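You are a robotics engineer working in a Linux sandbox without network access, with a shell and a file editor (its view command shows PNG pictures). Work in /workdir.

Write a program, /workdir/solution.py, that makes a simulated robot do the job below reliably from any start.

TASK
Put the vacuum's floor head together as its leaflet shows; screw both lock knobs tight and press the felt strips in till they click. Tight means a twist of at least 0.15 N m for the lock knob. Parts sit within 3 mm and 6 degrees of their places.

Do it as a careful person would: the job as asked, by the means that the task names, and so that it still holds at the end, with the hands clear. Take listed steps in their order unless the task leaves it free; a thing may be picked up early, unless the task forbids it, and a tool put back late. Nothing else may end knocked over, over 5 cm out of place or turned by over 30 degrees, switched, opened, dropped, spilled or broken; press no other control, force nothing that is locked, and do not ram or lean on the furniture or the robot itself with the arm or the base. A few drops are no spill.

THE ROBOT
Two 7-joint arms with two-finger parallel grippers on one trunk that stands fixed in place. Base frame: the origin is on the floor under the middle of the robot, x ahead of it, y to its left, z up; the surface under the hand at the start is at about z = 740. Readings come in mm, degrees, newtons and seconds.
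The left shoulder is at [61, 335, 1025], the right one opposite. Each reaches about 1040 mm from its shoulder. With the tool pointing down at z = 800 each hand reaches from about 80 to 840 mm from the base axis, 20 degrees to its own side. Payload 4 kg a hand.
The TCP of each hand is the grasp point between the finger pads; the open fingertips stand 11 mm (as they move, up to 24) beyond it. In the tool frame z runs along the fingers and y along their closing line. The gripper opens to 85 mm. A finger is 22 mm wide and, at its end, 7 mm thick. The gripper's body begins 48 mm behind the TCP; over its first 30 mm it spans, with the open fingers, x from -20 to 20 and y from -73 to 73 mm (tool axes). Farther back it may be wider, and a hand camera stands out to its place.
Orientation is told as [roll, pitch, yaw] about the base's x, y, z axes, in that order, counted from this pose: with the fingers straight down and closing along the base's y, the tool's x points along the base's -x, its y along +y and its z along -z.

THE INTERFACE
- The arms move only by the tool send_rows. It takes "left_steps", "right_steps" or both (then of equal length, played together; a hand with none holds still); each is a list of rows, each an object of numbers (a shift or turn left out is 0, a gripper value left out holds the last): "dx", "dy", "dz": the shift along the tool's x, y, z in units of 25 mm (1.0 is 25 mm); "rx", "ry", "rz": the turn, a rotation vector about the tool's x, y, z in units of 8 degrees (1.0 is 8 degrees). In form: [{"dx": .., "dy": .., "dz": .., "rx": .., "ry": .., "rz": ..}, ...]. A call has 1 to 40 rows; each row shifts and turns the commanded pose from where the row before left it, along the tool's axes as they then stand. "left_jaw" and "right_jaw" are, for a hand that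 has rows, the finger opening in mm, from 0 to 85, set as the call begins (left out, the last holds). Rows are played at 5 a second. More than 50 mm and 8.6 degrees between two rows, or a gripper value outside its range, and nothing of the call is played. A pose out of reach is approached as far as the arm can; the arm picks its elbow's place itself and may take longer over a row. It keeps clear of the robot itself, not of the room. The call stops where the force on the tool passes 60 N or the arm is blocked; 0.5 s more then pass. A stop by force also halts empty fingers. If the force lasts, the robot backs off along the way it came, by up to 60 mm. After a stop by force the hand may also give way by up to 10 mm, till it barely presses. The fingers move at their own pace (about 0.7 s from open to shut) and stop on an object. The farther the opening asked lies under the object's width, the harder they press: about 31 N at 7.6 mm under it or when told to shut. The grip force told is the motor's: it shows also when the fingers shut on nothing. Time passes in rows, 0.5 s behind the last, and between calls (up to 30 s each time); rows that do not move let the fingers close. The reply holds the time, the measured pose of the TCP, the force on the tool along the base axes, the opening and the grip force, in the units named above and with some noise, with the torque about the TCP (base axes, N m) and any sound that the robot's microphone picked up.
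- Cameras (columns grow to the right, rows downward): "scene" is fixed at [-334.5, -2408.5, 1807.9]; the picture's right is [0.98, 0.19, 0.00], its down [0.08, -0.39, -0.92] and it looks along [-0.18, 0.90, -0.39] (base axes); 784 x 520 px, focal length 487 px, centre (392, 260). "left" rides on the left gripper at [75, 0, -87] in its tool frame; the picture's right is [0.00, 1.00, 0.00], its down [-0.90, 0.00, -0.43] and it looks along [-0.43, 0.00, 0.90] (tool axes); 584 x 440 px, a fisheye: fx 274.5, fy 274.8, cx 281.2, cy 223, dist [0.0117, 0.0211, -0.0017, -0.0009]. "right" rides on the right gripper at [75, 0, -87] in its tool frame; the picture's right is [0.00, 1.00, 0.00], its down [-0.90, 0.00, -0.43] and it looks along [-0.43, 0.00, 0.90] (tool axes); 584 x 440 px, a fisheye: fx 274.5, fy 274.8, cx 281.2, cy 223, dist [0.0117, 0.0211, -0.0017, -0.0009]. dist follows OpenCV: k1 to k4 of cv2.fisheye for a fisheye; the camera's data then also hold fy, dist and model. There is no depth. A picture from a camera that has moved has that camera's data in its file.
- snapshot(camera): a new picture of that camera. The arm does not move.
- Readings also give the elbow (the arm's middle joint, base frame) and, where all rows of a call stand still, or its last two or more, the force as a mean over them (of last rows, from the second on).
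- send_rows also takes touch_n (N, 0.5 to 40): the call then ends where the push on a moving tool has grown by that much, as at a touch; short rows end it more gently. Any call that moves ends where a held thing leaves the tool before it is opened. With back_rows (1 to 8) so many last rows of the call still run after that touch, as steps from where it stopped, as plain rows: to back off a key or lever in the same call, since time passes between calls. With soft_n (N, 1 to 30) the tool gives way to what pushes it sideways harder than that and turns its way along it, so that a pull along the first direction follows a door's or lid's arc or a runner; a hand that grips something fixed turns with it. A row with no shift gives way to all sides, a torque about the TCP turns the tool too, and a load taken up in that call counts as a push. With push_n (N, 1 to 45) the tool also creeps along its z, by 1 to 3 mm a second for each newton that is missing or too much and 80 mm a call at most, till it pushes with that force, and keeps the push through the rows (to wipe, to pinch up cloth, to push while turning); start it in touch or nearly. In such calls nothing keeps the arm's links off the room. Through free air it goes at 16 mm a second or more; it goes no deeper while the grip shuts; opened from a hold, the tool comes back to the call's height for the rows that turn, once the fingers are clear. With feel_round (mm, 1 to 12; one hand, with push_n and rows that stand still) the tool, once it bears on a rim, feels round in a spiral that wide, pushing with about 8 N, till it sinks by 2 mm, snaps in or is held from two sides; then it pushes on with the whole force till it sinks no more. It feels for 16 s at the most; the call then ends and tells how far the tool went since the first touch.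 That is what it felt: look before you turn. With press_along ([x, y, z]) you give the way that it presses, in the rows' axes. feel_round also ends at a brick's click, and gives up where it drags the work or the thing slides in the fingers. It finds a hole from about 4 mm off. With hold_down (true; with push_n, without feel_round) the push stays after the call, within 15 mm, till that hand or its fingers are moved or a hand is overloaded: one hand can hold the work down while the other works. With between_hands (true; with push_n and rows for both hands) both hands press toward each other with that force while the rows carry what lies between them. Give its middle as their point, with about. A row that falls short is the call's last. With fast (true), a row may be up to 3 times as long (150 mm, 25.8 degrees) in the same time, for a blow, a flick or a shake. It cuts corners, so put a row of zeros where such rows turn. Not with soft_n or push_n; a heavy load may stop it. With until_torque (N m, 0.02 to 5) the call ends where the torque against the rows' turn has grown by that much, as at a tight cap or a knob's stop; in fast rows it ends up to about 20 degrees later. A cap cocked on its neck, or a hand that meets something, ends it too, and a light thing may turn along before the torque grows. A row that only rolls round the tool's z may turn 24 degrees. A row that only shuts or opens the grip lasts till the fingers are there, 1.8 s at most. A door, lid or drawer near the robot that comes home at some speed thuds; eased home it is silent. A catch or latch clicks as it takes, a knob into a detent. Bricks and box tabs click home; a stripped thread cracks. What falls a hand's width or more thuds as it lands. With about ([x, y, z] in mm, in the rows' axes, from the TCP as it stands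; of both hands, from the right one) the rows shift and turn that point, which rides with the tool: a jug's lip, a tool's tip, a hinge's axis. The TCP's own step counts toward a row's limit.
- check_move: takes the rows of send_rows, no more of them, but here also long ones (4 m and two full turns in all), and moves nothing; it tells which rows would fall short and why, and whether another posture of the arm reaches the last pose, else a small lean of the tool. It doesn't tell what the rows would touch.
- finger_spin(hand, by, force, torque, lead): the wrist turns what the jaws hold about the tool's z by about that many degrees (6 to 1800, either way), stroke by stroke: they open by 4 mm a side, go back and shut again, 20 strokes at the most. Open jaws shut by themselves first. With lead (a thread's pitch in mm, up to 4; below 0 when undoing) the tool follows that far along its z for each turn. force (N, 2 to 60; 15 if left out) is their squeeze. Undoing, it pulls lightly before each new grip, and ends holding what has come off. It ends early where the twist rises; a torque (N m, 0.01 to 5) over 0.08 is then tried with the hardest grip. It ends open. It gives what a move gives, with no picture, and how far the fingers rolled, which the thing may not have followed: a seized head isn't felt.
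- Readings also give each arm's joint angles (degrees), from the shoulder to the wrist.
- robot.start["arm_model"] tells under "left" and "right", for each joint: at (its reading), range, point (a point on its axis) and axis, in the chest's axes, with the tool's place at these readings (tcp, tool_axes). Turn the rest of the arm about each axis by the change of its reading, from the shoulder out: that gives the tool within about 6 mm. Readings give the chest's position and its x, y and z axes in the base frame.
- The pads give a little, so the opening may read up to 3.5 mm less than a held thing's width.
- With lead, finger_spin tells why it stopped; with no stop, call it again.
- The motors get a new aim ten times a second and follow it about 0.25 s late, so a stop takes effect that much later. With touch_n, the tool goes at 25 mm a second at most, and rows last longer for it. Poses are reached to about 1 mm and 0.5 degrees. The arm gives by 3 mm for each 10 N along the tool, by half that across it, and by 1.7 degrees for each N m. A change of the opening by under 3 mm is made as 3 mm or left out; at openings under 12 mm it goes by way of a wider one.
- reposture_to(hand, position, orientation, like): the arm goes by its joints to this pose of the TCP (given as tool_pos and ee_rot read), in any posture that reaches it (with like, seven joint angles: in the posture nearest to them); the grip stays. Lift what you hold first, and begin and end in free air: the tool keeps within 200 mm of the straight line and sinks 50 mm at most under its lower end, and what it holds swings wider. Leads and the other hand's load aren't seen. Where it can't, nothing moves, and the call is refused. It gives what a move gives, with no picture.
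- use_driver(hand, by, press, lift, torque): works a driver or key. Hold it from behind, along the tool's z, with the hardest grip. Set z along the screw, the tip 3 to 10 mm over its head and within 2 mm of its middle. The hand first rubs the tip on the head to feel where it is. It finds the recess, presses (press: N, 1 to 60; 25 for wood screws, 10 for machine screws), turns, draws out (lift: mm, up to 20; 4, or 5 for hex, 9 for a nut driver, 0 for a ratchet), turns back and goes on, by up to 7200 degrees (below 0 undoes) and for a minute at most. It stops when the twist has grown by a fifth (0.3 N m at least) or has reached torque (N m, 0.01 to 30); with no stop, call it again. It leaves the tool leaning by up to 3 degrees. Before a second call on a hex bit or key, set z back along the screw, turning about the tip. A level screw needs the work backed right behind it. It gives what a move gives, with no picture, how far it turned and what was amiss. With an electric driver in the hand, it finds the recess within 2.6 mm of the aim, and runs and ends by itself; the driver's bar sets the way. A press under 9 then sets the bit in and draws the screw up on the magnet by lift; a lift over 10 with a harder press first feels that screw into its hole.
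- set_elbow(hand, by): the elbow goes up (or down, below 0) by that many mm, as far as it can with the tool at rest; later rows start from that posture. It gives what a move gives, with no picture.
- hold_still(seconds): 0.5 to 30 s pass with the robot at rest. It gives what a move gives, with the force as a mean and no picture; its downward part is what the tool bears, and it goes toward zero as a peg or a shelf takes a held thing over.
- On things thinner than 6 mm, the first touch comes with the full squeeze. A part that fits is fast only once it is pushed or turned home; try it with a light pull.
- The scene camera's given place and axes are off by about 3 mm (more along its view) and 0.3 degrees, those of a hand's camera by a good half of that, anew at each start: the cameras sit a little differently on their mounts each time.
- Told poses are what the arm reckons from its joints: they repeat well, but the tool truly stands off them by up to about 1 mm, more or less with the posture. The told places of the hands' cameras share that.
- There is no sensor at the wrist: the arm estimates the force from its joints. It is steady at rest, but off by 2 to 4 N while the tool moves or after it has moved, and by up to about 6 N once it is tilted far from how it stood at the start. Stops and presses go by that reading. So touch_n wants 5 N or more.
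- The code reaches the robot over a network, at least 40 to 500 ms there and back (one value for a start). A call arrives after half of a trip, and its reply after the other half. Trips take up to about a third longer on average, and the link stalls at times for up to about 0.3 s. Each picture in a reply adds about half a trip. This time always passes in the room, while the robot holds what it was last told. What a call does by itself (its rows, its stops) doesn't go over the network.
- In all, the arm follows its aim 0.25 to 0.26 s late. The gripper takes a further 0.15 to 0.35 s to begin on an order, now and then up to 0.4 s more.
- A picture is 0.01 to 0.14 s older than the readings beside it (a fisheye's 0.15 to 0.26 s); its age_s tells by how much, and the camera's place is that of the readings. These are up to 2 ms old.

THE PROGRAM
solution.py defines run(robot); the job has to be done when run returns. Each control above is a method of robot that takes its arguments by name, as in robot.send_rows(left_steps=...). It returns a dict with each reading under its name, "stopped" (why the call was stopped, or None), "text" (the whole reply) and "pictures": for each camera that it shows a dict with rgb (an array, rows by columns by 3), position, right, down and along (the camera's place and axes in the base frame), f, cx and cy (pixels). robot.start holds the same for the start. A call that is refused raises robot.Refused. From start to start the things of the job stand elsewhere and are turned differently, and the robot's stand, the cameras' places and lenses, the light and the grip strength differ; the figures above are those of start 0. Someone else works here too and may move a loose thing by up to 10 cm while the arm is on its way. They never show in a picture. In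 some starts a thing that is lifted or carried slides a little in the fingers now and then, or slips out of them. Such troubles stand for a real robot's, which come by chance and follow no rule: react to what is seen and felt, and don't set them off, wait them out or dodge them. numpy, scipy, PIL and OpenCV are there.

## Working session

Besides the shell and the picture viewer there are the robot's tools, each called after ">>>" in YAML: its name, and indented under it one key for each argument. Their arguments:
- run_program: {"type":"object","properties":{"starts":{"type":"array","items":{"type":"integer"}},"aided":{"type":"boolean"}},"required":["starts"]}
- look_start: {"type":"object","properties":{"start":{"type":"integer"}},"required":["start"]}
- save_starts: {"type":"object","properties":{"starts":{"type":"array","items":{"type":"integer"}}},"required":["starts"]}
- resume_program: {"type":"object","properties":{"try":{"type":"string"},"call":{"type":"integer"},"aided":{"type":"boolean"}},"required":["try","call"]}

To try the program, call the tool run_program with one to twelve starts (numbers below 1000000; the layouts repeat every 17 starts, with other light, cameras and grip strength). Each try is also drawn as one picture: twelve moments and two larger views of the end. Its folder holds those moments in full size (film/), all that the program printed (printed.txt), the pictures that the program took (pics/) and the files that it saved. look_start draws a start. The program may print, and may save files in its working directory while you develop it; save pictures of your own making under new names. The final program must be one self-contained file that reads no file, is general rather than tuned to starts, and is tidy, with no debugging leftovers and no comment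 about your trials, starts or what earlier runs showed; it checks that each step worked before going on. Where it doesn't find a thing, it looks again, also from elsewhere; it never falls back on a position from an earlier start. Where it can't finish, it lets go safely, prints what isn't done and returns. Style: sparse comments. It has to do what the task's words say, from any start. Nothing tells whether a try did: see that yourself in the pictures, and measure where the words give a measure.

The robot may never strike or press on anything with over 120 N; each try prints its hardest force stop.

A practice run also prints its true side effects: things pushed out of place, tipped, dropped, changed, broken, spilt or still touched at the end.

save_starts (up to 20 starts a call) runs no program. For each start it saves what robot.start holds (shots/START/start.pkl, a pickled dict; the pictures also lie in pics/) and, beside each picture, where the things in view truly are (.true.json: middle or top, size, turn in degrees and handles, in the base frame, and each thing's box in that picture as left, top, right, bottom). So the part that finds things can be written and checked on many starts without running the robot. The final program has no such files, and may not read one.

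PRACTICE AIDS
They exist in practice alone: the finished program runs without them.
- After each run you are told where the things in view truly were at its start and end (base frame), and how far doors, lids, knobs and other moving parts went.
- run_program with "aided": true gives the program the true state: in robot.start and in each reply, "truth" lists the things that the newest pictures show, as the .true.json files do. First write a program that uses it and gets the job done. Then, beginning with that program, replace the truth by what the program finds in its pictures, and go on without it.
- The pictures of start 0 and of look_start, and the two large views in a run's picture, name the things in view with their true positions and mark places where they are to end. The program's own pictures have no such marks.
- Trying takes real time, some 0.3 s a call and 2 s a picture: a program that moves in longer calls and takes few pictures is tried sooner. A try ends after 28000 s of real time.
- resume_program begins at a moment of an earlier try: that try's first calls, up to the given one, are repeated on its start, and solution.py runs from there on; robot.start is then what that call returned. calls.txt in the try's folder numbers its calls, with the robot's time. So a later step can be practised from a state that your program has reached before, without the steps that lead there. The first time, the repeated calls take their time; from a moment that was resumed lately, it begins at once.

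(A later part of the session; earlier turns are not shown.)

```bash
cd /workdir/dev; head -c 29000 src/70_job.py
```

```text
# The job

Step = namedtuple('Step', 'name shape seats entry rest', defaults=[0])
STEPS = [
    Step('suction throat', THROAT, [shift(33, 0, 4)], 7),
    Step('brush motor', MOTOR, [shift(25, -62.3, 16.5)], 7),
    Step('idler gear', IDLER, [shift(6.5, -94, 26.5)], 7),
    Step('bearing block', BLOCK, [shift(-18, y, 4) for y in (-110, 110)], 13),
    Step('brush roll', BRUSH, [shift(-18, 0, 26.5)], 17),
    Step('rear wheel', WHEEL, [shift(90, y, 34.8) for y in (-38, 38)], 30),
    Step('front roller', ROLLER, [shift(-50, y, 36.6) for y in (-70, 70)], 7),
    Step('sole plate', PLATE, [shift(0, 0, 40)], 15),
    Step('lock knob', KNOB, [shift(48, y, 43) for y in (-100, 100)], 12, 6),
    Step('felt strip', FELT, [shift(17, y, 43) for y in (-58, 58)], 5, 1.6),
]
CRADLES = {IDLER: [shift(-117, -330, 18)], BRUSH: [shift(118, -278, 22)], PLATE: [shift(25, 278, 12.4)],
           WHEEL: [shift(-37, y, 25) for y in (-195, -260)], ROLLER: [shift(-117, y, 18) for y in (-195, -260)]}
CLEAR_HEIGHT = 72
HEIGHTS = (6, 18, 30, 42, 54)
SKEWS = (0, 10, -10, 20, -20)
MOST_GOES = 24
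KNOB_TURNS = 1500, 3300


class Part:
    def __init__(self, step):
        self.step, self.shape, self.name = step, step.shape, step.name
        self.pose = self.seat = self.last_seen = self.taken_from = None
        self.held = self.width = self.gripped = self.first_seen = None
        self.fast, self.turned, self.goes = False, 0, 0
        self.shunned, self.sought_at, self.stops = [], [], {}


def convincing(found):
    return found.edges > 0.6 and found.colour > 0.4


def lies_level(shape, pose):
    return angle(upright(shape, pose)[:3, 2], Z) < (15 if shape is BRUSH else 4)


def put_at(shape, places, turning=np.eye(4)):
    """The shape, turned like this, standing on each of the places."""
    pose = frame(turning[:3, :3]) @ shift(*-shape.middle)
    return places @ shift(z=-apply(pose, shape.surface)[:, 2].min()) @ pose


def let_down(shape, poses, costs):
    """Where a thing may be let go for it to end in one of the poses: just above, and a strip also leaning."""
    middle, leans = shift(*shape.middle), (0, 20, -20) if shape is FELT else (0,)
    return (np.concatenate([shift(z=3) @ poses @ middle @ turn(Y, lean) @ inv(middle) for lean in leans]),
            np.concatenate([costs + abs(lean) / 16 for lean in leans]))


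def next_aside(shape, stops):
    """Where to try next: beside the try that got deepest. A wheel that stops high up is off along its axle."""
    if not stops:
        return 0, 0
    deepest = min(stops.values())
    best = next(aside for aside, height in stops.items() if height < deepest + 3.5)
    weights = (1, 1) if not has_axle(shape) else (2.5, 1) if deepest > 10 and not shape.large else (1, 2.5)
    return min((aside for aside in itertools.product(range(-4, 5), repeat=2) if aside not in stops),
               key=lambda aside: norm(np.subtract(aside, best) * weights) + 0.1 * norm(aside))


class Job:
    def __init__(self, robot):
        self.arms = [Arm(robot, 'left'), Arm(robot, 'right')]
        self.parts = [Part(step) for step in STEPS for _ in step.seats]
        self.shell = self.board = self.working = None

    # What is where

    def body(self, part):
        return Body(part.shape, part.pose if part.seat is None else self.shell @ part.seat)

    def things(self, *but):
        bodies = [self.body(part) for part in self.parts if part.pose is not None and part not in but]
        return [Body(SHELL, self.shell)] + [Body(BRISTLES if shape is BRUSH else shape, pose) for shape, pose in bodies]

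    def scenery(self, *but):
        return self.things(*but) + [Body(BOARD, self.board), Body(TABLE, self.board)]

    def obstacles(self, *but):
        """The scenery and the leaflet, which stands behind whatever lies on the table."""
        rears = [apply(inv(self.board) @ part.pose, part.shape.corners)[:, 0].max() - LEAFLET.lo[0]
                 for part in self.parts if part.pose is not None and self.by_leaflet(part.pose[:3, 3])]
        return self.scenery(*but) + [Body(LEAFLET, self.board @ shift(x=max(rears, default=0)))]

    def closed(self):
        return any(part.shape is PLATE and part.seat is not None for part in self.parts)

    def shell_body(self):
        return Body(CLOSED_SHELL if self.closed() else SHELL, shift(z=(self.board - self.shell)[2, 3]) @ self.shell)

    def seated(self):
        """The parts that lie in the shell in plain view."""
        return [part for part in self.parts if part.seat is not None and (part.step.rest or not self.closed())]

    def floor(self, points):
        """The height of what a thing would rest on there."""
        height = self.board[2, 3] + TABLE.hi[2]
        slabs = [(self.board, solid.lo, solid.hi) for solid in BOARD.solids[:2]]
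        slabs.append((self.shell, (-64, -125), (64, 125, 43 if self.closed() else 4)))
        for pose, lo, hi in slabs:
            local = apply(inv(pose), points)[..., :2]
            height = np.where(((local > lo[:2]) & (local < hi[:2])).all(-1), pose[2, 3] + hi[2], height)
        return height

    def settled(self, shape, pose):
        """What lies in its cradle or flat on the board is at just that height."""
        surface = apply(pose, shape.surface)
        rise = self.floor(surface.mean(0)) - surface[:, 2].min()
        for cradle in CRADLES.get(shape, []):
            if norm((self.board @ cradle - pose)[:2, 3]) < (25 if shape is PLATE else 5):
                rise = (self.board @ cradle - pose)[2, 3]
        return shift(z=rise) @ pose if abs(rise) < 2 and abs(pose[2, :3]).max() > 0.999 else pose

    def taken(self, part, pose):
        """Does another part lie where this one would be?"""
        middle = apply(pose, [part.shape.middle])
        return any(shape.distance(apply(inv(other), middle))[0] < (0 if shape.large else 3) or (
            shape is part.shape and apart(shape, other, pose)[0] < 10) for shape, other in self.things(part)[1:])

    def rests_at(self, part, seat):
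        """Does the part lie in the seat, or on it and still to be fastened?"""
        place = self.shell @ seat
        off = untwist(inv(place) @ nearest_twin(part.shape, part.pose, place))
        return norm(off[:2]) < 2.5 and -2 < off[2] < 2 + part.step.rest * (not part.fast) and norm(off[3:]) < 4

    # Looking

    def use(self, arm):
        """Gives the work to this arm and takes the other one out of its way."""
        if self.working is not arm:
            self.arms[arm is self.arms[0]].park()
            self.working = arm
        return arm

    @property
    def height(self):
        return self.board[2, 3] + CLEAR_HEIGHT + 30

    @property
    def middle(self):
        return apply(self.shell, (10, 0, 27))

    def views(self, arm, wishes):
        """Pictures from those of the viewpoints that the arm reaches."""
        views = []
        for wish in wishes:
            goal = self.use(arm).viewpoint(*wish)
            with suppress(OutOfReach):
                arm.travel(shift(z=max(0, self.height - 15 - goal[2, 3])) @ goal, self.height, jaw=85)
                views.append(arm.look())
        return views

    def close_views(self, arm, place, rolls, distance=170, slant=22):
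        """Pictures of a place from several sides, steeper where the shell is in the way."""
        def hidden(wish):
            eye = (inv(self.shell) @ arm.viewpoint(*wish) @ arm.camera)[:3, 3]
            return SHELL.hides(eye, apply(inv(self.shell), [place]))[0]

        rolls = sorted(rolls, key=lambda roll: abs(roll - arm.wrist(arm.pose)[2]))
        return self.views(arm, [min(((place, roll, distance, slant * share) for share in (1, 0.5, 0)), key=hidden)
                                for roll in rolls])

    def sweep(self, arm, extra_roll=0):
        stops = ((-90, 60, -135), (-90, 300, -135), (110, 300, -135), (110, 300, 0), (-90, 300, 0), (-90, 60, 0))
        return self.views(arm, [(apply(self.board, (x, arm.out * y, 0)), arm.out * (roll + extra_roll), 280, 8)
                                for x, y, roll in stops])

    def nearest_arm(self, place):
        return min(self.arms, key=lambda arm: abs(norm((place - arm.shoulder)[:2]) - 480) - 60 * (arm is self.working)
                   + max(0, -arm.out * place[1] - 150))

    def evidence(self, part, pose, views):
        return Evidence(part.shape, apply(pose, part.shape.middle), views, self.things(part), self.board)

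    def against_scenery(self, views, *but):
        """The pictures, set to bring out what the known things do not explain."""
        for view in views:
            view.weigh_colours(self.scenery(*but))
        return views

    def find_shell(self, views):
        grids = np.dstack([*np.mgrid[250:900:8, -450:450:8], np.full((82, 113), 780)])[None]
        for arm, x in itertools.product(self.arms, (400, 600, 0)):
            for place in spots(SHELL, views, [], grids, 2):
                evidence = Evidence(SHELL, place, views, [], reach=80)
                poses = np.array([shift(*place[:2], 751) @ turn(Z, yaw) for yaw in range(0, 360, 10)])
                pose = evidence.sift(poses[evidence.match(poses)[0].argmax()], (25, 25, 1, 0.1, 0.1, 8), rounds=10)
                both = [finding(evidence, evidence.sift(pose @ turn(Z, flip), (12, 12, 1, 0.1, 0.1, 4)),
                                (4, 4, 2, 0.1, 0.1, 2)) for flip in (0, 180)]
                found = max(both, key=lambda found: found.score)
                if found.colour > 0.6:
                    self.shell = self.board = level(found.pose)
                    return
            if x:
                with suppress(OutOfReach):
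                    self.use(arm).travel(arm.viewpoint(np.array([x, arm.out * 120, 750]), -arm.out * 90, 380, 10), 1000)
                    views.append(arm.look())
        raise Trouble('the shell was not found')

    def feel_height(self, arm):
        """The shell's height, from a touch on its floor."""
        spot = tool_pose(apply(self.shell, (-25, 0, 3.2 + tip_depth(0))), 180)
        arm.travel(shift(z=10) @ spot, self.height, jaw=0)
        arm.move(shift(z=-8) @ spot, 1, touch_n=6)
        height = self.shell[2, 3] + (arm.pose - spot)[2, 3]
        arm.move(shift(z=60) @ spot)
        return height

    def calibrate(self, arm):
        """Measures how the hand's camera sits, and makes both arms agree on where the shell is."""
        sweep = ((140, (0, 0)), (90, (18, 0)), (30, (0, -20)), (-30, (0, 18)), (-90, (18, 0)), (-140, (-15, -15)))
        views = self.views(arm, [(self.middle, arm.out * roll, 215, 15, lean) for roll, lean in sweep])
        shell, arm.mount, support = max((calibrate(views, self.shell @ shift(*nudge)) for nudge in (
            (0, 0, 0), (2, 2, 0), (-2, -2, 0))), key=lambda result: result[2])
        if support < 0.4:
            raise Trouble(f'the {arm.side} camera could not be calibrated')
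        if arm is self.arms[0]:
            self.shell = level(shell)
        rise = self.feel_height(arm) - shell[2, 3]
        note('floor touch', rise, untwist(arm.mount), support)
        if abs(rise) < 3:
            shell, arm.mount, _ = calibrate(views, shift(z=rise) @ shell, 0.1)
        if arm is self.arms[0]:
            self.shell = self.board = level(shell)
        if not close_to(self.shell, shell, 6, 2):
            raise Trouble('the shell is no longer where it was')
        offset = (self.shell - shell)[:3, 3]
        arm.offset, arm.aim, arm.pose = arm.offset + offset, shift(*offset) @ arm.aim, shift(*offset) @ arm.pose
        for view in views:
            view.told = shift(*offset) @ view.told
            view.set_mount(arm.mount)
        note('calibrated', arm.side, untwist(arm.mount), arm.offset, support, len(views), self.shell)
        return views

    def by_leaflet(self, place):
        x, y, _ = apply(inv(self.board), place)
        return x > LEAFLET.lo[0] and abs(y) < LEAFLET.hi[1]

    def credible(self, part, found):
        """Is it a real part? Near the leaflet, which shows pictures of parts, it has to lie on the table."""
        gap = gap_to(self.scenery(part), part.shape, found.pose)
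        if gap < -6 or (self.by_leaflet(found.pose[:3, 3]) and (found.edges < 0.62 or gap > 3)):
            return False
        return (found.edges > 0.48 and found.colour > 0 and found.edges + 0.5 * found.colour > 0.72
                and found.score > 150 and not self.taken(part, found.pose))

    def findings(self, part, views, count, heights=(6,)):
        """What the pictures show at the places where the part's colours stand out most."""
        grid = apply(self.board, np.dstack([*np.mgrid[-200:260:4, -540:540:4], np.zeros((115, 270))]))
        grid[..., 2] = self.floor(grid)
        places = spots(part.shape, views, self.things(), np.array([grid + z * Z for z in heights]), 20, self.board)
        places = [place for place in places if not self.taken(part, shift(*place - part.shape.middle))]
        drawn = [place for place in places if self.by_leaflet(place) and place[2] < self.floor(place) + 25]
        for place in [place for place in places if not self.by_leaflet(place)][:count] + drawn[:count // 2]:
            near = best_views(place, views, 3)
            if near and not self.taken(part, shift(*place - part.shape.middle)):
                yield search(part.shape, place, near, self.things(), self.board, self.floor)

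    def find(self, parts, views):
        """Looks in the pictures for these like parts: in their cradles, then where their colour shows."""
        shape, missing = parts[0].shape, list(parts)

        def candidates():
            for pose in (self.board @ cradle for cradle in CRADLES.get(shape, [])):
                yield refine(self.evidence(parts[0], pose, best_views(pose[:3, 3], views, 3)), pose)
            yield from self.findings(parts[-1], views, len(missing) + 3)

        doubtful = []
        for found in candidates():
            note('candidate', parts[0], found.pose, found[1:])
            if convincing(found) and self.credible(missing[0], found):
                missing.pop(0).pose = found.pose
                if not missing:
                    return
            else:
                doubtful.append(found)
        for found in sorted(doubtful, key=lambda found: -found.edges):
            if missing and self.credible(missing[0], found):
                missing.pop(0).pose = found.pose

    def find_parts(self, views):
        for cradled in (True, False):
            self.against_scenery(views)
            for step in sorted(STEPS, key=lambda step: step.shape in (MOTOR, BLOCK)):
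                if (step.shape in CRADLES) == cradled:
                    self.find([part for part in self.parts if part.step is step], views)

    def survey(self):
        for first_views in ([arm.first_view for arm in self.arms], [], []):
            try:
                self.find_shell(first_views)
                views = [view for arm in self.arms for view in self.calibrate(arm) + self.sweep(arm)]
                break
            except Trouble as trouble:
                print(f'Trying again: {trouble}')
        else:
            raise Failure('the shell could not be measured')
        self.find_parts(views)

    def inspect(self, arm, part, place):
        """Looks at a place from close by and sets the part's pose, or None if it is not there."""
        distance = max(170, 1.7 * part.shape.radius)
        views, found = self.close_views(arm, place, (-60, 60), distance), None
        if part.pose is not None and len(views) == 2:
            found = refine(self.evidence(part, part.pose, views), part.pose)
            note('refined', part, found.pose, found[1:])
        if found is None or not convincing(found) or not lies_level(part.shape, found.pose):
            views += self.close_views(arm, place, (150, 0, -150)[:3 - len(views)], distance)
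            self.against_scenery(views, part)
            found = search(part.shape, place, views, self.things(part), self.board, self.floor)
            note('searched', part, found.pose, found[1:])
        part.pose = None
        if self.credible(part, found):
            part.pose, part.last_seen = self.settled(part.shape, found.pose), apply(found.pose, part.shape.middle)

    def likely_places(self, part, views, count):
        """Where to look for a lost part from close by; places that were tried before come later."""
        ranked = []
        for found in self.findings(part, self.against_scenery(views), 7, HEIGHTS):
            place, credible = apply(found.pose, part.shape.middle), self.credible(part, found)
            tries = sum(norm(place - tried) < 15 for tried in part.sought_at)
            note('candidate', part, found.pose, found[1:])
            ranked.append((found.edges + 0.5 * found.colour + 0.3 * credible - 0.3 * tries, place))
            if convincing(found) and credible and not tries:
                break
        return [place for merit, place in sorted(ranked, key=lambda entry: -entry[0])[:count] if merit > 0.3]

    def hunt(self, part):
        """Looks for a part whose place is not known: round where it was last, then everywhere."""
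        def places():
            if part.last_seen is not None and part.shape.large:
                yield part.last_seen
            elif part.last_seen is not None:
                views = self.close_views(self.nearest_arm(part.last_seen), part.last_seen, (-120, 0, 120), 250, 14)
                yield from self.likely_places(part, views, 2)
            views = [view for arm in self.arms for view in self.sweep(arm, 130 * (part.goes % 2))]
            yield from self.likely_places(part, views, 3)

        for place in places():
            note('hunt at', part, shift(*place - part.shape.middle))
            self.inspect(self.nearest_arm(place), part, place)
            if part.pose is not None:
                part.sought_at = []
                return
            part.sought_at.append(place)
        part.goes += 4
        raise Trouble(f'the {part.name} was not found')

    def follow_shell(self, view, *others):
        """The shell lies loose on its mat, so it is measured anew in each near picture."""
        others = [*others, *map(self.body, self.seated())]
        about = frame(origin=view.at_height(view.centre, self.shell[2, 3] + 30))
        pose, support = fit(self.shell_body(), [view], others, (3, 3, 0.3, 0.12, 0.12, 1.5),
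                            (5, 4, 3, 2, 1.4, 1, 0.8, 0.8), about)
        note('shell', untwist(inv(self.shell) @ pose), support, pose)
        if support < 0.35:
            raise Trouble('the shell is no longer where it was')
        self.shell = about @ swing(pose[:3, 2], Z) @ inv(about) @ pose

    def looks_seated(self, part, views):
        evidence = self.evidence(part, self.shell @ part.seat, views)
        pose, support = fit(self.body(part), views, evidence.others, (2, 2, 0.4, 1, 1, 2), (2, 2, 1.4, 1, 0.8))
        off, area = apart(part.shape, pose, self.shell @ part.seat), evidence.match(pose[None])[2][0]
        note('  still in', part, support, off, area)
        return area < 300 or (support > 0.4 and off[0] < 2.5 and off[1] < 4)

    def review(self):
        """Looks over the work afresh: where the shell lies, and whether its parts are still in."""
        (shape, known), middle = self.shell_body(), self.middle
        views = self.close_views(self.nearest_arm(middle), middle, (-70, 70), 230, 12)
        evidence = Evidence(shape, middle, views, [], reach=110)
        poses = np.array([shift(x, y) @ known @ turn(Z, yaw) for x, y, yaw in itertools.product(
            range(-100, 101, 25), range(-100, 101, 25), range(-40, 41, 20))])
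        moved = evidence.sift(poses[evidence.match(poses)[0].argmax()], (15, 15, 0.1, 0.1, 0.1, 10), rounds=10)
        others = [self.body(part) for part in self.parts
                  if part in self.seated() or (part.seat is None and part.pose is not None)]
        pose, support = max((fit(Body(shape, pose), views, others, (4, 4, 0.3, 0.1, 0.1, 2), (5, 4, 3, 2, 1.4, 1, 0.8))
                             for pose in (known, moved)), key=lambda result: result[1])
        note('review', untwist(inv(self.shell) @ moved), untwist(inv(self.shell) @ pose), support, pose)
        if support < 0.4:
            return
        self.shell = level(pose)
        for part in self.seated():
            place = apply(self.shell @ part.seat, part.shape.middle)
            if not self.looks_seated(part, views) and not self.looks_seated(part, self.close_views(
                    self.working, place, (-60, 60), max(170, 1.7 * part.shape.radius), 14)):
                part.pose, part.seat = self.shell @ part.seat, None

    # Planning

    def resting_places(self, part, seat, near):
        """Frames on free parts of the board, and what each costs on the way on to the seat."""
        places = apply(self.board, [(x, y, -2) for x in range(-125, 150, 20) for y in range(-370, 380, 20)])
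        clutter = np.vstack([apply(pose, shape.surface) for shape, pose in self.obstacles(part)])
        clutter = clutter[clutter[:, 2] > self.board[2, 3] - 1]
        room = cKDTree(clutter[:, :2]).query(places[:, :2])[0] - part.shape.radius
        room[self.floor(places) > self.board[2, 3] - 1] = 0
        tools = np.array([tool_pose(p + 30 * Z, 0) for p in [*places, (self.shell @ seat)[:3, 3]]])
        stretches = [arm.wrist(tools)[0] for arm in self.arms]
        reach = np.min([np.maximum(stretch[:-1], stretch[-1]) for stretch in stretches], axis=0)
        costs = 15 / room.clip(1, 40) + 20 * (reach - 0.92).clip(0) + norm(places - near, axis=1) / 600
        chosen = []
        for k in np.argsort(costs):
            if len(chosen) < 5 and all(norm(places[k] - places[j]) > 70 for j in chosen):
                chosen.append(k)
        return (np.array([shift(*places[k]) @ turn(Z, yaw) for k in chosen for yaw in range(0, 360, 20)]),
                np.repeat(costs[chosen], 18))

    def upright_poses(self, part, places, costs):
        """Where the part may be set down the right way up."""
        if part.shape.large:
            cradle = self.board @ CRADLES[part.shape][0]
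            return variants(part.shape, cradle if part.taken_from is None else part.taken_from)
        return let_down(part.shape, put_at(part.shape, places), costs)

    def arm_costs(self):
        return {arm: 0.3 * (arm is not self.working) for arm in self.arms}

    def direct_plan(self, part, seat):
        covers = part.shape is PLATE and norm((part.pose - self.shell)[:2, 3]) < 170 and not self.rests_at(part, seat)
        if covers or not lies_level(part.shape, part.pose):
            return None
        return best_plan(self.arm_costs(), self.body(part), holds(part.shape), *variants(part.shape, self.shell @ seat),
                         self.obstacles(part), part.shunned, 4 if part.step.rest else 25)

    def staging_plan(self, part, seat):
        """A plan that stands the part up; else one that lays it ready for that; else any that moves it."""
        shape, body, others = part.shape, self.body(part), self.obstacles(part)
        places, costs = (None, None) if shape.large else self.resting_places(part, seat, part.pose[:3, 3])
        uprights = self.upright_poses(part, places, costs)

        def plan(ways, targets, costs):
            return best_plan(self.arm_costs(), body, ways, targets, costs, others, part.shunned, 52, SKEWS)

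        found = plan(holds(shape), *uprights)
        if found or shape.large:
            return found or plan(pinches(self.arms, body, others), *uprights)
        top = top_side(part.pose)
        turnings = [swing(side, Z) for side in ([X, -X] if top[2] < -0.5 else [top])]
        halfway = np.concatenate([put_at(shape, places[::2], turning)
                                  for turning in ([part.pose] if has_axle(shape) else turnings)])
        onward = [best_plan(self.arm_costs(), Body(shape, pose), holds(shape), *uprights, others, [], 48)
                  for pose in halfway]
        return (plan(holds(shape), *let_down(shape, halfway, np.array([p.cost if p else np.inf for p in onward])))
                or plan(pinches(self.arms, body, others), *let_down(shape, put_at(shape, places, part.pose), costs)))

    def standoff(self, plan):
        """Where the hand stops for a last look before it takes a thing."""
        tips = apply(plan.pick, (0, 0, tip_depth(plan.opening)))[2]
        return plan.arm.eased(plan.pick @ shift(z=-max(25, (self.shell[2, 3] + 58 - tips) / -plan.pick[2, 2])))

    def plan(self, part, seat):
        """A plan that the arm can follow, and whether it leads to the seat."""
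        part.shunned = [entry for entry in part.shunned if np.isfinite(entry[2])]
        for _ in range(12):
            direct = self.direct_plan(part, seat)
            plan = direct or self.staging_plan(part, seat)
            if not plan:
                break
            arm, place = self.use(plan.arm), plan.target @ plan.hold.tool
            taking = [(self.standoff(plan), self.height), (plan.pick, 0)]
            if arm.can_follow(taking + [(place, self.height + 10)]):
                return plan, bool(direct)
            note('out of reach', part, arm.side, arm.in_reach(taking))
            part.shunned.append((arm, place if arm.in_reach(taking) else plan.pick, np.inf))
        raise Trouble(f'no grip reaches the {part.name}')

    # Taking and putting

    def grasp(self, part, plan):
        arm, hold = plan.arm, plan.hold
        arm.travel(self.standoff(plan), self.height, jaw=85)
        view = arm.look()
        evidence = self.evidence(part, part.pose, [view])
        pose, edges = fit(self.body(part), [view], evidence.others, (2, 2, 0.15, 0.5, 0.5, 2))
        _, (colour,), (area,) = evidence.match(pose[None])
        note('before grip', part, pose, colour, edges, area, apart(part.shape, pose, part.pose))
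        if area < 150:
            pose = part.pose
        elif edges < 0.3 or colour < -0.2 or apart(part.shape, pose, part.pose)[0] > 4:
            raise Trouble(f'the {part.name} is no longer where it was')
        pick = pose @ inv(part.pose) @ plan.pick
        part.pose = pose
        arm.jaws(plan.opening)
        stopped = arm.move(pick @ shift(z=-14), 5, touch_n=10) or arm.close_in(
            [pick @ shift(z=-d) for d in (9, 5, 2, 0)], touch_n=8)
        if hold.feel and not stopped:
            arm.move(arm.aim @ shift(z=hold.feel), 0.5, touch_n=5)
        miss = untwist(inv(arm.pose) @ pick)
        note('at grip', miss, stopped)
        if norm(miss[:2]) > 2.5 or miss[2] > 2.8:
            raise Trouble(f'something is in the way at the {part.name}')
        arm.jaws(max(0, hold.width - 8) * hold.square)
        part.width = hold.width if hold.square else max(arm.gap, 6)
        note('gripped', arm.gap, arm.squeeze, untwist(inv(arm.pose) @ pick))
        if not arm.holds(part.width, askew=True):
            raise Trouble(f'the {part.name} was not gripped well')
        miss = untwist(inv(arm.pose) @ pick)
        part.held, part.pose = twist(miss * (1, 0, 1, 0, 1, 0)) @ inv(hold.tool), None
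        arm.clicked = False

    @staticmethod
    def seen_in_hand(shape, held, view, slack=(0.4, 0.5, 1.2, 0.5, 2, 0.7)):
        about = frame(view.tool[:3, :3], apply(view.tool @ held, shape.middle))
        pose, support = fit(Body(shape, view.tool @ held), [view], (), slack, about=about)
        return inv(view.tool) @ pose, support

    def lift(self, arm, part):
        view = arm.look()
        part.gripped, _ = self.seen_in_hand(part.shape, part.held, view, (2, 1, 0.05, 0.5, 0.7, 0.7))
        note('in hand', part, view.tool @ part.gripped, apply(part.gripped, part.shape.middle) - apply(part.held, part.shape.middle), _)
        part.held, part.first_seen = part.gripped, self.seen_in_hand(part.shape, part.gripped, view)[0]
        part.fast, part.turned = False, 0
        stopped = arm.move(shift(z=14) @ arm.aim, 4, touch_n=15)
        if stopped:
            raise Trouble(f'the {part.name} did not come up: {stopped}')
        self.check_grip(arm, part, askew=True)

    def follow_part(self, part, view):
        """Measures how far the part has slid in the fingers since it was gripped."""
        middle = shift(*apply(part.gripped, part.shape.middle))
        slides = [shift(z=z) for z in (0, -2.5, 2.5, 5, 7.5)]
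        if part.shape.radius > 28:
            slides += [middle @ shift(z=z) @ turn(Y, by) @ inv(middle) for z in (0, 3.5) for by in (-5, 5)]
        fits = [self.seen_in_hand(part.shape, slide @ part.gripped, view) for slide in slides]
        seen, support = max(fits, key=lambda entry: entry[1] + 0.12 * (entry is fits[0]))
        part.held = seen @ inv(part.first_seen) @ part.gripped
        note('in hand', part, view.tool @ part.held, untwist(inv(middle) @ part.held @ inv(part.gripped) @ middle), support, fits[0][1])
        if support < 0.3:
            raise Trouble(f'the {part.name} has shifted in the hand')

    @staticmethod
    def chec
```

```bash
cd /workdir/dev; tail -c +29001 src/70_job.py
```

```text
k_grip(arm, part, askew=False):
        if not arm.holds(part.width, askew):
            raise Trouble(f'the {part.name} slipped in the hand')

    def carry(self, arm, part, goal):
        hang = max((tool[2, 3] - apply(tool @ part.held, part.shape.surface)[:, 2].min()) for tool in (arm.aim, goal))
        arm.travel(goal, max(self.height, self.shell[2, 3] + CLEAR_HEIGHT + hang), step=25)
        self.check_grip(arm, part, askew=True)

    def insert(self, arm, part, seat):
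        """Lets the held part down into its seat, trying a little to the side where it meets a rim."""
        entry, rest, stops = part.step.entry, part.step.rest, part.stops
        hover = max(entry + 14, 48 - apply(seat, part.shape.surface)[:, 2].min())

        def goal(rise, aside=(0, 0)):
            return self.shell @ shift(*aside, rise) @ seat @ inv(part.held)

        def height():
            return (arm.pose - goal(0))[2, 3]

        self.check_grip(arm, part)
        self.carry(arm, part, goal(hover))
        for _ in range(11):
            view, aside = arm.look(), next_aside(part.shape, stops)
            self.follow_part(part, view)
            if part.shape is not PLATE:
                self.follow_shell(view, Body(part.shape, view.tool @ part.held))
            if not arm.close_in([goal(rise, aside) for rise in np.linspace(hover - 3, entry + 2, 4)], touch_n=8):
                rises = [*np.arange(entry - 6, rest + 8, -7), rest - 5]
                arm.close_in([goal(rise, aside) for rise in rises], 1, touch_n=7)
            note('down', aside, height(), (arm.pose - goal(0, aside))[:2, 3])
            if rest + 1.5 < height() < entry + 2:
                arm.move(shift(z=rest - 6 - height()) @ arm.aim, 1, touch_n=9)
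                note('down again', height(), (arm.pose - goal(0, aside))[:2, 3])
            self.check_grip(arm, part)
            stops[aside] = height()
            if height() < rest + 1.5:
                return
            arm.move(shift(z=max(hover - height(), 3)) @ arm.aim, 4)
        raise Trouble(f'the {part.name} does not go into its seat')

    def set_down(self, arm, part, target):
        goal = target @ inv(part.held)
        self.carry(arm, part, shift(z=20) @ goal)
        stopped = arm.close_in([shift(z=rise) @ goal for rise in (15, 11, 8)], 3, touch_n=8) or arm.move(
            shift(z=-12) @ goal @ twist(arm.lag), 1, touch_n=6)
        if stopped:
            arm.move(shift(z=1.5) @ arm.aim)
        note('set down', (arm.pose - goal)[2, 3], stopped)
        self.let_go(arm, part)

    @staticmethod
    def draw_back(arm):
        arm.jaws(arm.gap + 4)
        arm.play([arm.aim @ shift(z=-d) for d in (2, 4, 6, 10, 16, 23, 30)])

    def let_go(self, arm, part):
        part.last_seen = apply(arm.pose @ part.held, part.shape.middle)
        part.pose, part.held = upright(part.shape, arm.pose @ part.held), None
        self.draw_back(arm)

    def confirm(self, arm, part):
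        """Checks in a picture that the part lies in its seat."""
        arm.travel(arm.eased(shift(z=max(0, self.shell[2, 3] + 85 - arm.aim[2, 3])) @ arm.aim), 0, jaw=85)
        view = arm.look()
        self.follow_shell(view)
        if not self.looks_seated(part, [view]):
            part.seat = None
            raise Trouble(f'the {part.name} does not sit in its place')

    def screw(self, arm, part, seat):
        """Turns the knob down its stud until it is tight; one that jams early is undone and started again."""
        lowest = (self.shell @ seat @ inv(part.held))[2, 3]
        highest = arm.pose[2, 3] + part.turned / 360 * KNOB_PITCH
        for _ in range(10):
            rolled, stopped = arm.spin(720, 0.22)
            part.turned += rolled
            note('spin', rolled, stopped, arm.pose[:3, 3], max(lowest, highest - part.turned / 360 * KNOB_PITCH))
            height = max(lowest, highest - part.turned / 360 * KNOB_PITCH)
            arm.move(shift(z=min(0, height - arm.pose[2, 3])) @ arm.aim, 1, touch_n=8)
            if 'torque' in stopped and part.turned > KNOB_TURNS[0]:
                arm.spin(20, 0.32)
                return
            if 'torque' in stopped:
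                arm.spin(-part.turned - 180, 0.32)
                part.turned = 0
            elif stopped or part.turned > KNOB_TURNS[1]:
                break
        raise Trouble(f'the {part.name} did not get tight')

    def press(self, arm, part, seat):
        """Presses on the felt with the shut fingers, harder and harder, until it clicks."""
        top = frame(arm.aim[:3, :3], apply(self.shell @ seat, (0, 0, FELT.hi[2]))) @ shift(z=-tip_depth(0))

        def touch():
            arm.close_in([shift(z=rise) @ top for rise in (12, 8, 5)])
            arm.move(shift(z=-4) @ top @ twist(arm.lag), 1, touch_n=6)
            return (arm.pose - top)[2, 3]

        arm.jaws(0)
        before = touch()
        for force in (12, 20, 28, 36, 45):
            if not arm.clicked:
                arm.send([STILL] * 4, push_n=force)
        arm.aim = arm.pose
        note('pressed', before, (arm.pose - top)[2, 3], arm.clicked)
        home = arm.clicked or touch() < min(0.4, before - 0.9)
        arm.move(shift(z=25) @ top, 6)
        if not home:
            raise Trouble(f'the {part.name} did not click')

    def put_in(self, part, seat):
        """One go at a part; it ends with the part in its seat, or better placed for the next go."""
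        if part.pose is not None:
            plan, part.last_seen = self.direct_plan(part, seat), apply(part.pose, part.shape.middle)
            self.inspect(plan.arm if plan else self.nearest_arm(part.last_seen), part, part.last_seen)
        if part.pose is None:
            self.hunt(part)
        there = self.rests_at(part, seat)
        if there and part.fast:
            part.seat = seat
            return
        if not there or len(part.stops) > 15:
            part.stops = {}
        plan, direct = self.plan(part, seat)
        arm, target = plan.arm, inv(self.shell) @ plan.target
        note('plan', part, direct, arm.side, plan.hold.width, plan.opening, plan.hold.cost, tilt(plan.pick), tilt(plan.target @ plan.hold.tool), angle(plan.target[:3, 2], Z), plan.target[:3, 3])
        part.shunned.append((arm, plan.pick, 1))
        if direct and norm((part.pose - self.shell)[:2, 3]) > 170 and (part.taken_from is None or not part.shape.large):
            part.taken_from = part.pose
        if direct and part.shape is PLATE and not there:
            arm.travel(shift(z=65) @ plan.target @ plan.hold.tool, self.height, jaw=85)
            self.follow_shell(arm.look())
        self.grasp(part, plan)
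        if not (there and direct and 0 < part.turned < KNOB_TURNS[1]):
            self.lift(arm, part)
            if not direct:
                self.set_down(arm, part, plan.target)
                return
            self.insert(arm, part, target)
        if part.shape is KNOB:
            self.screw(arm, part, seat)
        self.let_go(arm, part)
        if part.shape is FELT:
            self.press(arm, part, seat)
        part.seat, part.fast = seat, True
        self.confirm(arm, part)
        following, _ = self.next_go()
        if following is None or following.shape is PLATE:
            self.review()

    def put_aside(self, arm, part):
        """Sets the held part down where it came from, or on a free part of the board."""
        choices = [] if part.taken_from is None else [(variants(part.shape, part.taken_from)[0], 0)]
        if part.shape.large:
            choices.append((self.upright_poses(part, None, None)[0], 0))
        else:
            places, costs = self.resting_places(part, part.step.seats[0], arm.pose[:3, 3])
            choices.append(self.upright_poses(part, places, costs))
            choices.append((put_at(part.shape, places, arm.pose @ part.held), costs + 3))
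        targets = np.concatenate([poses for poses, _ in choices])
        tools, others = targets @ inv(part.held), self.obstacles(part)
        costs = np.concatenate([np.broadcast_to(costs, len(poses)) for poses, costs in choices])
        costs = costs + 3 * arm.strain(tools) ** 2 + tilt(tools) / 25
        for _, k in sorted((costs[k] + crowding(clearance(tools[k], part.width + 4, others)), k)
                           for k in np.argsort(costs)[:30]):
            if arm.in_reach([(tools[k], self.height + 10)]):
                self.set_down(arm, part, targets[k])
                return
        arm.move(shift(z=self.board[2, 3] - arm.aim[2, 3]) @ arm.aim, 3, touch_n=6)
        self.let_go(arm, part)

    def free_hand(self):
        """After trouble: sets down what the hand still holds, and draws the hand back."""
        arm, part = self.working, next((part for part in self.parts if part.held is not None), None)
        if part is None:
            self.draw_back(arm)
        elif arm.holds(part.width, askew=True) and not part.turned:
            self.put_aside(arm, part)
        else:
            dropped = arm.gap < part.width - 3.5
            self.let_go(arm, part)
            if dropped:
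                part.pose, part.last_seen[2] = None, self.floor(part.last_seen) + 10

    def next_go(self):
        """A part for the first empty seat, and that seat."""
        for step in STEPS:
            for seat in step.seats:
                if not any(part.seat is seat for part in self.parts):
                    loose = [part for part in self.parts if part.step is step and part.seat is None]
                    return min(loose, key=lambda p: (-p.goes, np.inf if p.pose is None else p.pose[1, 3])), seat
        return None, None

    def assemble(self):
        (part, seat), upset = self.next_go(), False
        while part or upset:
            checkpoint(self, part, seat, upset)
            try:
                if upset:
                    self.free_hand()
                    if part and part.pose is None:
                        self.hunt(part)
                    self.review()
                else:
                    self.put_in(part, seat)
                upset = False
            except Trouble as trouble:
                print(f'Trying again: {trouble}')
                note('TROUBLE', trouble)
                upset = part is not None
            if part:
                part.goes += 1
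                if part.goes > MOST_GOES and part.seat is None:
                    raise Failure(f'the {part.name} could not be put in')
            part, seat = self.next_go()

    def finish(self):
        """Leaves the hands empty and clear of the work."""
        if any(part.held is not None for part in self.parts) or (self.working and self.working.squeeze > 5):
            with suppress(Trouble):
                self.free_hand()
        for arm in self.arms:
            try:
                arm.park()
            except Trouble as trouble:
                print(f'Not parked: {trouble}')


def run(robot):
    job = Job(robot)
    try:
        job.survey()
        job.assemble()
    except (Trouble, Failure) as reason:
        print(f'Stopped: {reason}. Not done:', ', '.join(part.name for part in job.parts if part.seat is None))
    job.finish()
```

```bash
cd /workdir/dev; ls /tmp/bash_jobs.1000/ec8a4c42cd11/; cat /tmp/bash_jobs.1000/ec8a4c42cd11/rc; nproc; ps aux | grep python | head; cat t_hunt.py; grep -c OK /tmp/o1 /tmp/o2; grep MISS /tmp/o1 /tmp/o2; cat both.sh; cat e_astray.py; cat rs.py
```

```text
pid
stderr
stdout
waiter
2
agent     8196  0.0  0.0   7696  3240 ?        S    07:30   0:00 timeout 1500 python3 t_hunt.py 023_start68 023_start69
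agent     8197  0.0  0.0   7696  3228 ?        S    07:30   0:00 timeout 1500 python3 t_hunt.py 023_start70 023_start74
agent     8321  0.0  0.0   4320  2664 ?        S    07:41   0:00 grep python
"""replays the wide views of the logged hunts"""
from rs import *
import re
for run in sys.argv[1:]:
    r=Run(run); L=open(r.dir+'/log.txt').read().split('\n'); prev=0; cs=sorted(r.shots)
    for l in L:
        m=re.match(r'#(\d+) t\d+ hunt at (\w+ \w+)',l)
        if not m: continue
        c=int(m[1]); before=[k for k in cs if k<=c]
        marks=[int(x.split()[0][1:]) for x in L if re.search('searched|UPSET|TROUBLE|GIVEN|review|====',x) and x.startswith('#') and int(x.split()[0][1:])<=c]
        ks=[k for k in before if k>max(marks)]
        if len(ks)<3: continue
        job=r.job(ks[-1]); part=[p for p in job.parts if p.name==m[2] and p.pose is None and p.seat is None]
        if not part: continue
        part=part[0]; vs=[r.view(k) for k in ks]; known=[apply(job.body(p).pose,p.shape.middle) for p in job.parts if p.name==m[2] and p.pose is not None]
        ts=[t for k in cs if abs(k-c)<70 and k>=ks[0] for t in r.shots[k]['truth'] if t['name']==m[2] and all(norm(q-t['centre'])>12 for q in known)]
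        t0=time.time(); ps=job.likely_places(part,vs,3)
        if ts: p=np.array(ts[0]['centre'],float); d=[round(norm(q-p)) for q in ps]; seen=sum(v.shows(p[None])[0] and norm(v.eye-p)<430 for v in vs)
        print(run[-2:],c,m[2],len(vs),'views',*((apply(inv(job.shell),p).round(),'seen',seen,d,'OK' if d and d[0]<13 else 'MISS') if ts else ('no truth',len(ps))),'%.0fs'%(time.time()-t0),flush=True)
/tmp/o1:29
/tmp/o2:28
/tmp/o1:68 1234 rear wheel 3 views [ 218. -104.    2.] seen 0 [142, 319, 309] MISS 51s
/tmp/o1:68 1382 rear wheel 3 views [ 218. -104.    2.] seen 0 [319, 380] MISS 52s
/tmp/o1:69 921 bearing block 3 views [-42. 106.  17.] seen 3 [221, 217, 1] MISS 11s
/tmp/o1:69 1258 rear wheel 3 views [ 60. -97.  64.] seen 3 [309, 1, 209] MISS 43s
/tmp/o2:74 759 bearing block 3 views [-29. 143.  14.] seen 3 [281, 236, 4] MISS 30s
/tmp/o2:74 910 bearing block 3 views [-29. 143.  14.] seen 3 [195] MISS 5s
/tmp/o2:74 997 bearing block 12 views [-29. 143.  14.] seen 7 [368, 235, 243] MISS 58s
/tmp/o2:74 1061 bearing block 3 views [-29. 143.  14.] seen 3 [366, 243, 263] MISS 42s
export OMP_NUM_THREADS=1 OPENBLAS_NUM_THREADS=1
(python3 $1 008_start1 009_start19 009_start20 009_start23 009_start25 > /tmp/o1 & python3 $1 009_start27 009_start30 009_start31 009_start33 >/tmp/o2; wait); cat /tmp/o1 /tmp/o2
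# practice only: lets each small part go once just over the shell, to try out finding and fetching it
MOST_GOES = 14
_insert, _astray = Job.insert, set()
def _astray_insert(self, arm, part, seat):
    if part.shape.large or id(part) in _astray: return _insert(self, arm, part, seat)
    _astray.add(id(part)); rng = np.random.default_rng(int(abs(self.board[0, 3]) * 1000) + len(_astray))
    line = np.linspace(apply(inv(self.shell), part.last_seen), seat[:3, 3], 200)
    line = line[(line[:, 0] > -66) & (line[:, 0] < 110) & (abs(line[:, 1]) < 127)]
    x, y = line[rng.integers(len(line)), :2] + rng.normal(0, 9, 2)
    pose = self.shell @ shift(x, y, 0) @ turn(Z, rng.uniform(-40, 40)) @ frame(seat[:3, :3])
    pose = shift(z=self.shell[2, 3] + 62 - apply(pose, part.shape.surface)[:, 2].min()) @ pose
    self.carry(arm, part, pose @ inv(part.held)); arm.jaws(arm.gap + 12)
    part.held = part.pose = None
    part.last_seen = apply(self.shell @ seat, (*rng.normal(0, 5, 2), 0)); part.last_seen[2] = self.floor(part.last_seen) + 10
    note('ASTRAY', part.name, round(x), round(y))
    raise Trouble('practice')
Job.insert = _astray_insert
_assemble = Job.assemble
def _go_on(self):
    while True:
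        try: return _assemble(self)
        except Failure:
            part, seat = self.next_go(); note('GIVEN UP', part.name); print('GIVEN UP', part.name)
            if part.shape.large: raise
            part.step.seats[:] = [s for s in part.step.seats if s is not seat]
            part.step = part.step._replace(seats=[])
            self.free_hand()
Job.assemble = _go_on
_print = print
def print(*a, **k):
    if k or not str(a[0]).startswith('Trying'): _print(*a, **k)
"""views from a logged run"""
from ds import *
import os
from PIL import Image
sol.note=lambda *a: None
class Run:
    def __init__(s, run):
        s.dir=f'/workdir/runs/{run}'; s.shots={x['call']:x for x in pickle.load(open(s.dir+'/shots.pkl','rb'))}
        s.files=sorted((f for f in os.listdir(s.dir+'/pics') if f.endswith('.png') and not f.startswith('000_')),key=lambda f:int(f.split('_')[0]))
        s.calls=[l.split() for l in open(s.dir+'/calls.txt') if l[0].isdigit()]
    def file(s, call):
        return s.files[len(s.files)-len(s.shots)+sorted(s.shots).index(call)]
    def view(s, call):
        x=s.shots[call]; pic=dict(x['pic']); pic['rgb']=np.array(Image.open(f"{s.dir}/pics/{s.file(call)}").convert('RGB'))
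        v=View(pic,x['told'],x['tool'],x['gap'],x['mount'],x['wood']); v.shot=x; return v
    def views(s,a,b): return [s.view(c) for c in s.shots if a<=c<=b]
    def job(s, call):
        x=s.shots[call]; n=int(s.dir.split('start')[1])%17
        class R: start=pickle.load(open(f'/workdir/shots/{n}/start.pkl','rb'))
        job=Job(R); job.shell,job.board=x['shell'],x['board']
        for p,(name,pose,held,seat) in zip(job.parts,x['parts']): p.pose,p.held,p.seat=pose,held,seat
        job.working=[a for a in job.arms if a.side==x['side']][0]
        return jobcat: /tmp/bash_jobs.1000/ec8a4c42cd11/rc: No such file or directory
```

```bash
cd /workdir/dev; python3 build.py; python3 lint.py; cat build.py; cat t_survey.py; cat ds.py; cat e_log.py
```

```text
unused def run
2106 lines
import sys, glob, re
parts=sorted(glob.glob('/workdir/dev/src/[0-9]*.py'))
txt=''.join(open(p).read() for p in parts).rstrip()+'\n'
open('/workdir/dev/sol.py','w').write(txt)
final=re.sub(r'(?m)^ +(note|checkpoint)\(.*\n','',txt)
open('/workdir/dev/final.py','w').write(final)
for extra in sys.argv[1:]: txt+='\n\n'+open(extra).read()
open('/workdir/solution.py','w').write(txt if sys.argv[1:] else final)
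from ds import *
def note(tag,part,pose,*a): LOG.append('%s %s %s %.0f %s'%(tag,part.name,apply(inv(T)@pose,part.shape.middle),angle(pose[:3,2],Z),np.array(a[0])))
sol.note=note
class R: pass
for run in sys.argv[1:]:
    LOG=[]
    vs=load(run,MOUNTS[run]); T=shell_truth(vs); n=int(run.split('start')[1])%17
    R.start=pickle.load(open(f'/workdir/shots/{n}/start.pkl','rb'))
    job=Job(R); t0=time.time()
    try: job.find_shell([a.first_view for a in job.arms]); print(run,'shell',untwist(inv(T)@job.shell),'%.1fs'%(time.time()-t0))
    except AttributeError: print(run,'shell needs a look')
    job.shell=job.board=T@shift(z=.8)
    vs=[v for v in vs if v.tag in('cal','survey')]
    t0=time.time(); job.find_parts(vs)
    print('  %.1fs'%(time.time()-t0),len(LOG),'candidates')
    truth={(t['name'],tuple(t['centre'])):t for v in vs for t in v.truth}.values()
    for t in truth:
        if t['name'] not in SHAPES or 'shell' in t['name']: continue
        tb=truth_body(t); ps=[p for p in job.parts if p.shape is tb.shape and p.pose is not None]
        d=min([(*apart(tb.shape,p.pose,tb.pose),angle(p.pose[:3,2],Z)) for p in ps],default=(999,0,0))
        loose=tb.shape not in CRADLES
        if d[0]>3 or (abs(d[2]-t['tilt'])>7 if loose and t['tilt'] else d[1]>5):
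            print('  BAD',t['name'],apply(inv(T),t['centre']),t['tilt'],np.round(d,1)); print('\n'.join('      '+l for l in LOG if t['name'] in l))
    open(f'/tmp/log_{run}','w').write('\n'.join(LOG))
import pickle, glob, sys, time
import numpy as np, cv2
np.set_printoptions(precision=2, suppress=True, linewidth=200)
import sol
from sol import *
RUNS = ['008_start1'] + ['009_start%d' % s for s in (19, 20, 23, 25, 27, 30, 31, 33)]
def load(run, mounts=None):
    shots = pickle.load(open(f'/workdir/runs/{run}/shots.pkl', 'rb'))
    views = []
    for s in shots:
        v = View(s['pic'], camera_pose(s['pic']), s['tool'], s['gap'], (mounts or {}).get(s['side'], np.eye(4)), s['wood'])
        v.tag, v.side, v.truth = s['tag'], s['side'], s['truth']
        views.append(v)
    return views
def shell_truth(views):
    for v in views:
        for t in v.truth:
            if 'shell' in t['name']: return shift(t['centre'][0] - 41, t['centre'][1], 751)
def draw(view, bodies, scale=2, crop=None, others=(), colour=(0, 255, 0)):
    im = cv2.resize(view.rgb, None, fx=scale, fy=scale, interpolation=cv2.INTER_CUBIC)
    pts = []
    for b in bodies:
        uv = view.edges(b, [o for o in list(bodies) + list(others) if o is not b])[1]
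        pts.append(uv)
        for u in uv: cv2.circle(im, tuple(np.round(((u + .5) * scale - .5) * 16).astype(int)), 12, colour, -1, cv2.LINE_AA, 4)
    if crop is not None:
        c = view.project(apply(bodies[0].pose, bodies[0].shape.middle)) * scale
        im = cv2.getRectSubPix(im, (crop * scale, crop * scale), (float(c[0]), float(c[1])))
    return im
def tile(ims, cols, path):
    h, w = max(i.shape[0] for i in ims), max(i.shape[1] for i in ims)
    out = np.zeros((h * -(-len(ims) // cols), w * cols, 3), np.uint8)
    for k, i in enumerate(ims): out[k // cols * h:k // cols * h + i.shape[0], k % cols * w:k % cols * w + i.shape[1]] = i
    cv2.imwrite(path, out[..., ::-1])
MOUNTS = pickle.load(open('/workdir/dev/mounts.pkl', 'rb'))
def ortho(view, x0, x1, y0, y1, z, px=2, T=np.eye(4)):
    xs, ys = np.arange(x1, x0, -1 / px), np.arange(y1, y0, -1 / px)
    P = apply(T, np.dstack([*np.meshgrid(xs, ys, indexing='ij'), np.full((len(xs), len(ys)), z)]))
    uv = view.project(P)
    return lookup(view.rgb, uv), lookup(view.open, uv)
SHAPES = {'bearing block': BLOCK, 'front roller': ROLLER, 'rear wheel': WHEEL, 'brush motor': MOTOR, 'idler gear': IDLER, 'brush roll': BRUSH,
          'suction throat': THROAT, 'sole plate': PLATE, 'lock knob': KNOB, 'felt strip': FELT, 'floor head shell': SHELL}
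def truth_body(t):
    s = SHAPES[t['name']]
    P = shift(*t['centre']) @ turn(Z, t['yaw'] + 90)
    if s is SHELL: return Body(s, P @ shift(-41, 0, -27))
    if s is PLATE: return Body(s, P @ shift(-27, 0, -6))
    if s in (ROLLER, WHEEL, IDLER, BRUSH): return Body(s, P)
    P = P @ shift(*-s.middle)
    if not t['tilt']: P[2, 3] = t['foot_top_z'][0]
    return Body(s, P)
import pickle as _pk, time as _time, os as _os, traceback as _tb
_LOG = open('log.txt', 'w')
class _S: truth = []; t = 0; calls = 0; shots = []; t0 = _time.time(); job = None; last = None
def _truth_of(name, pose, shape):
    ts = [t for t in _S.truth if t['name'] == name]
    if not ts: return '(no truth)'
    c = apply(pose, {SHELL: (41, 0, 27), PLATE: (27, 0, 6), ROLLER: (0, 0, 0), WHEEL: (0, 0, 0), IDLER: (0, 0, 0), BRUSH: (0, 0, 0)}.get(shape, shape.middle))
    t = min(ts, key=lambda t: norm(c - t['centre']))
    yaw = heading(pose[:3, 1]) - 90 if SPIN_AXIS.get(shape) is Y else yaw_of(pose)
    return 'err%s dyaw %.1f tilt %.0f/%s true%s' % (c - t['centre'], (yaw - t['yaw'] - 90 + 90) % 180 - 90, angle(pose[:3, 2], Z), t['tilt'], [int(v) for v in t['centre']])
def note(*a):
    np.set_printoptions(precision=2, suppress=True, linewidth=200)
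    part = [x for x in a if isinstance(x, Part)]
    def f(x):
        if isinstance(x, (float, np.floating)): return '%.2f' % x
        if isinstance(x, tuple): return '(' + ' '.join(f(y) for y in x) + ')'
        if isinstance(x, Part): return x.name
        if isinstance(x, np.ndarray) and x.shape == (4, 4):
            name, shape = (part[0].name, part[0].shape) if part else ('floor head shell', SHELL)
            return '@%s y%.1f ' % (np.round(x[:3, 3], 1), yaw_of(x)) + (_truth_of(name, x, shape) if a[0] not in ('stand up',) else '')
        if isinstance(x, str) and x.startswith('stopped in'): return x[:60]
        return str(x)
    print('#%d t%.0f' % (_S.calls, _S.t), *map(f, a), file=_LOG, flush=True)
def checkpoint(job, part, seat, upset):
    sides = {id(a): a.side for a in job.arms}
    def seat_no(p): return None if p.seat is None else [k for k, s in enumerate(p.step.seats) if s is p.seat][0]
    state = dict(shell=job.shell, board=job.board, working=job.working and job.working.side, upset=upset, version=2,
                 parts=[dict({k: v for k, v in vars(p).items() if k not in ('step', 'shape')}, seat=seat_no(p), shunned=[(sides[id(a)], q, c) for a, q, c in p.shunned]) for p in job.parts],
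                 arms=[{k: v for k, v in vars(a).items() if k not in ('robot', 'first_view')} for a in job.arms])
    _pk.dump(state, open('state_%03d.pkl' % _S.calls, 'wb'))
    _pk.dump(_S.shots, open('shots.pkl', 'wb'))
    note('==== UPSET' if upset else '==== GO', part and part.name, 'real %.0f' % (_time.time() - _S.t0))
class _Spy:
    def __init__(self, robot): self._r = robot; self.start = robot.start; self.Refused = robot.Refused
    def __getattr__(self, name):
        fn = getattr(self._r, name)
        def call(**k):
            try: r = fn(**k)
            except self.Refused as e: note('   REFUSED', name, str(e)[:300]); raise
            _S.calls += 1
            if name == 'check_move':
                if 'fall short' in r['text']: note('   check', r['text'][:260].replace('\n', ' | '))
                return r
            _S.t = r.get('t', _S.t); _S.last = r
            if name == 'snapshot': _S.truth = r.get('truth') or []
            extra = [l for l in r['text'].split('\n') if l and not l.startswith(('left', 'right', 'chest', 't:', 'stopped in'))] if name != 'snapshot' else []
            if extra: note('   reply', name, extra)
            if name != 'snapshot' and r.get('stopped') and 'as much as was asked' not in r['stopped']: note('   stop', ' ' + r['stopped'])
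            return r
        return call
_look = Arm.look
def _logged_look(self, *a):
    v = _look(self, *a); pic = dict(_S.last['pictures'][self.side]); pic.pop('rgb')
    _S.shots.append(dict(call=_S.calls, pic=pic, told=v.told, tool=v.tool, gap=v.gap, mount=self.mount, wood=self.wood, side=self.side, truth=_S.truth,
        shell=_S.job.shell, board=_S.job.board, parts=[(p.name, p.pose, p.held, p.seat) for p in _S.job.parts]))
    return v
Arm.look = _logged_look
_TRACE = open('trace.txt', 'w')
_play = Arm.play
def _logged_play(self, poses, jaw=None, **o):
    r = _play(self, poses, jaw, **o); np.set_printoptions(precision=2, suppress=True, linewidth=250)
    print('#%d' % _S.calls, self.side, len(poses), 'to', poses[-1][:3, 3], 'aim', (self.aim - poses[-1])[:3, 3], 'at', (self.pose - poses[-1])[:3, 3], untwist(self.pose @ inv(poses[-1]))[3:],
          'lag', self.lag[:3], 'F', _S.last.get(self.side + '_ft_force'), 'q', self.joints.round(), 'STOP' if r else '', file=_TRACE, flush=True)
    return r
Arm.play = _logged_play
_mh = Job.follow_part
def _logged_mh(self, part, view, *a):
    ts = [np.array(t['centre'], float) for t in _S.truth if t['name'] == part.name]
    if ts: note('true in hand', apply(inv(view.tool), min(ts, key=lambda c: norm(c - view.tool[:3, 3]))))
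    return _mh(self, part, view, *a)
Job.follow_part = _logged_mh
_init = Job.__init__
def _logged_init(self, robot): _init(self, robot); _S.job = self
Job.__init__ = _logged_init
_run = run
def run(robot):
    try: _main(_Spy(robot))
    except Exception: note(_tb.format_exc()); print(_tb.format_exc()[-600:])
    finally: _pk.dump(_S.shots, open('shots.pkl', 'wb')); note('END real %.0f' % (_time.time() - _S.t0))
_main = _run
```

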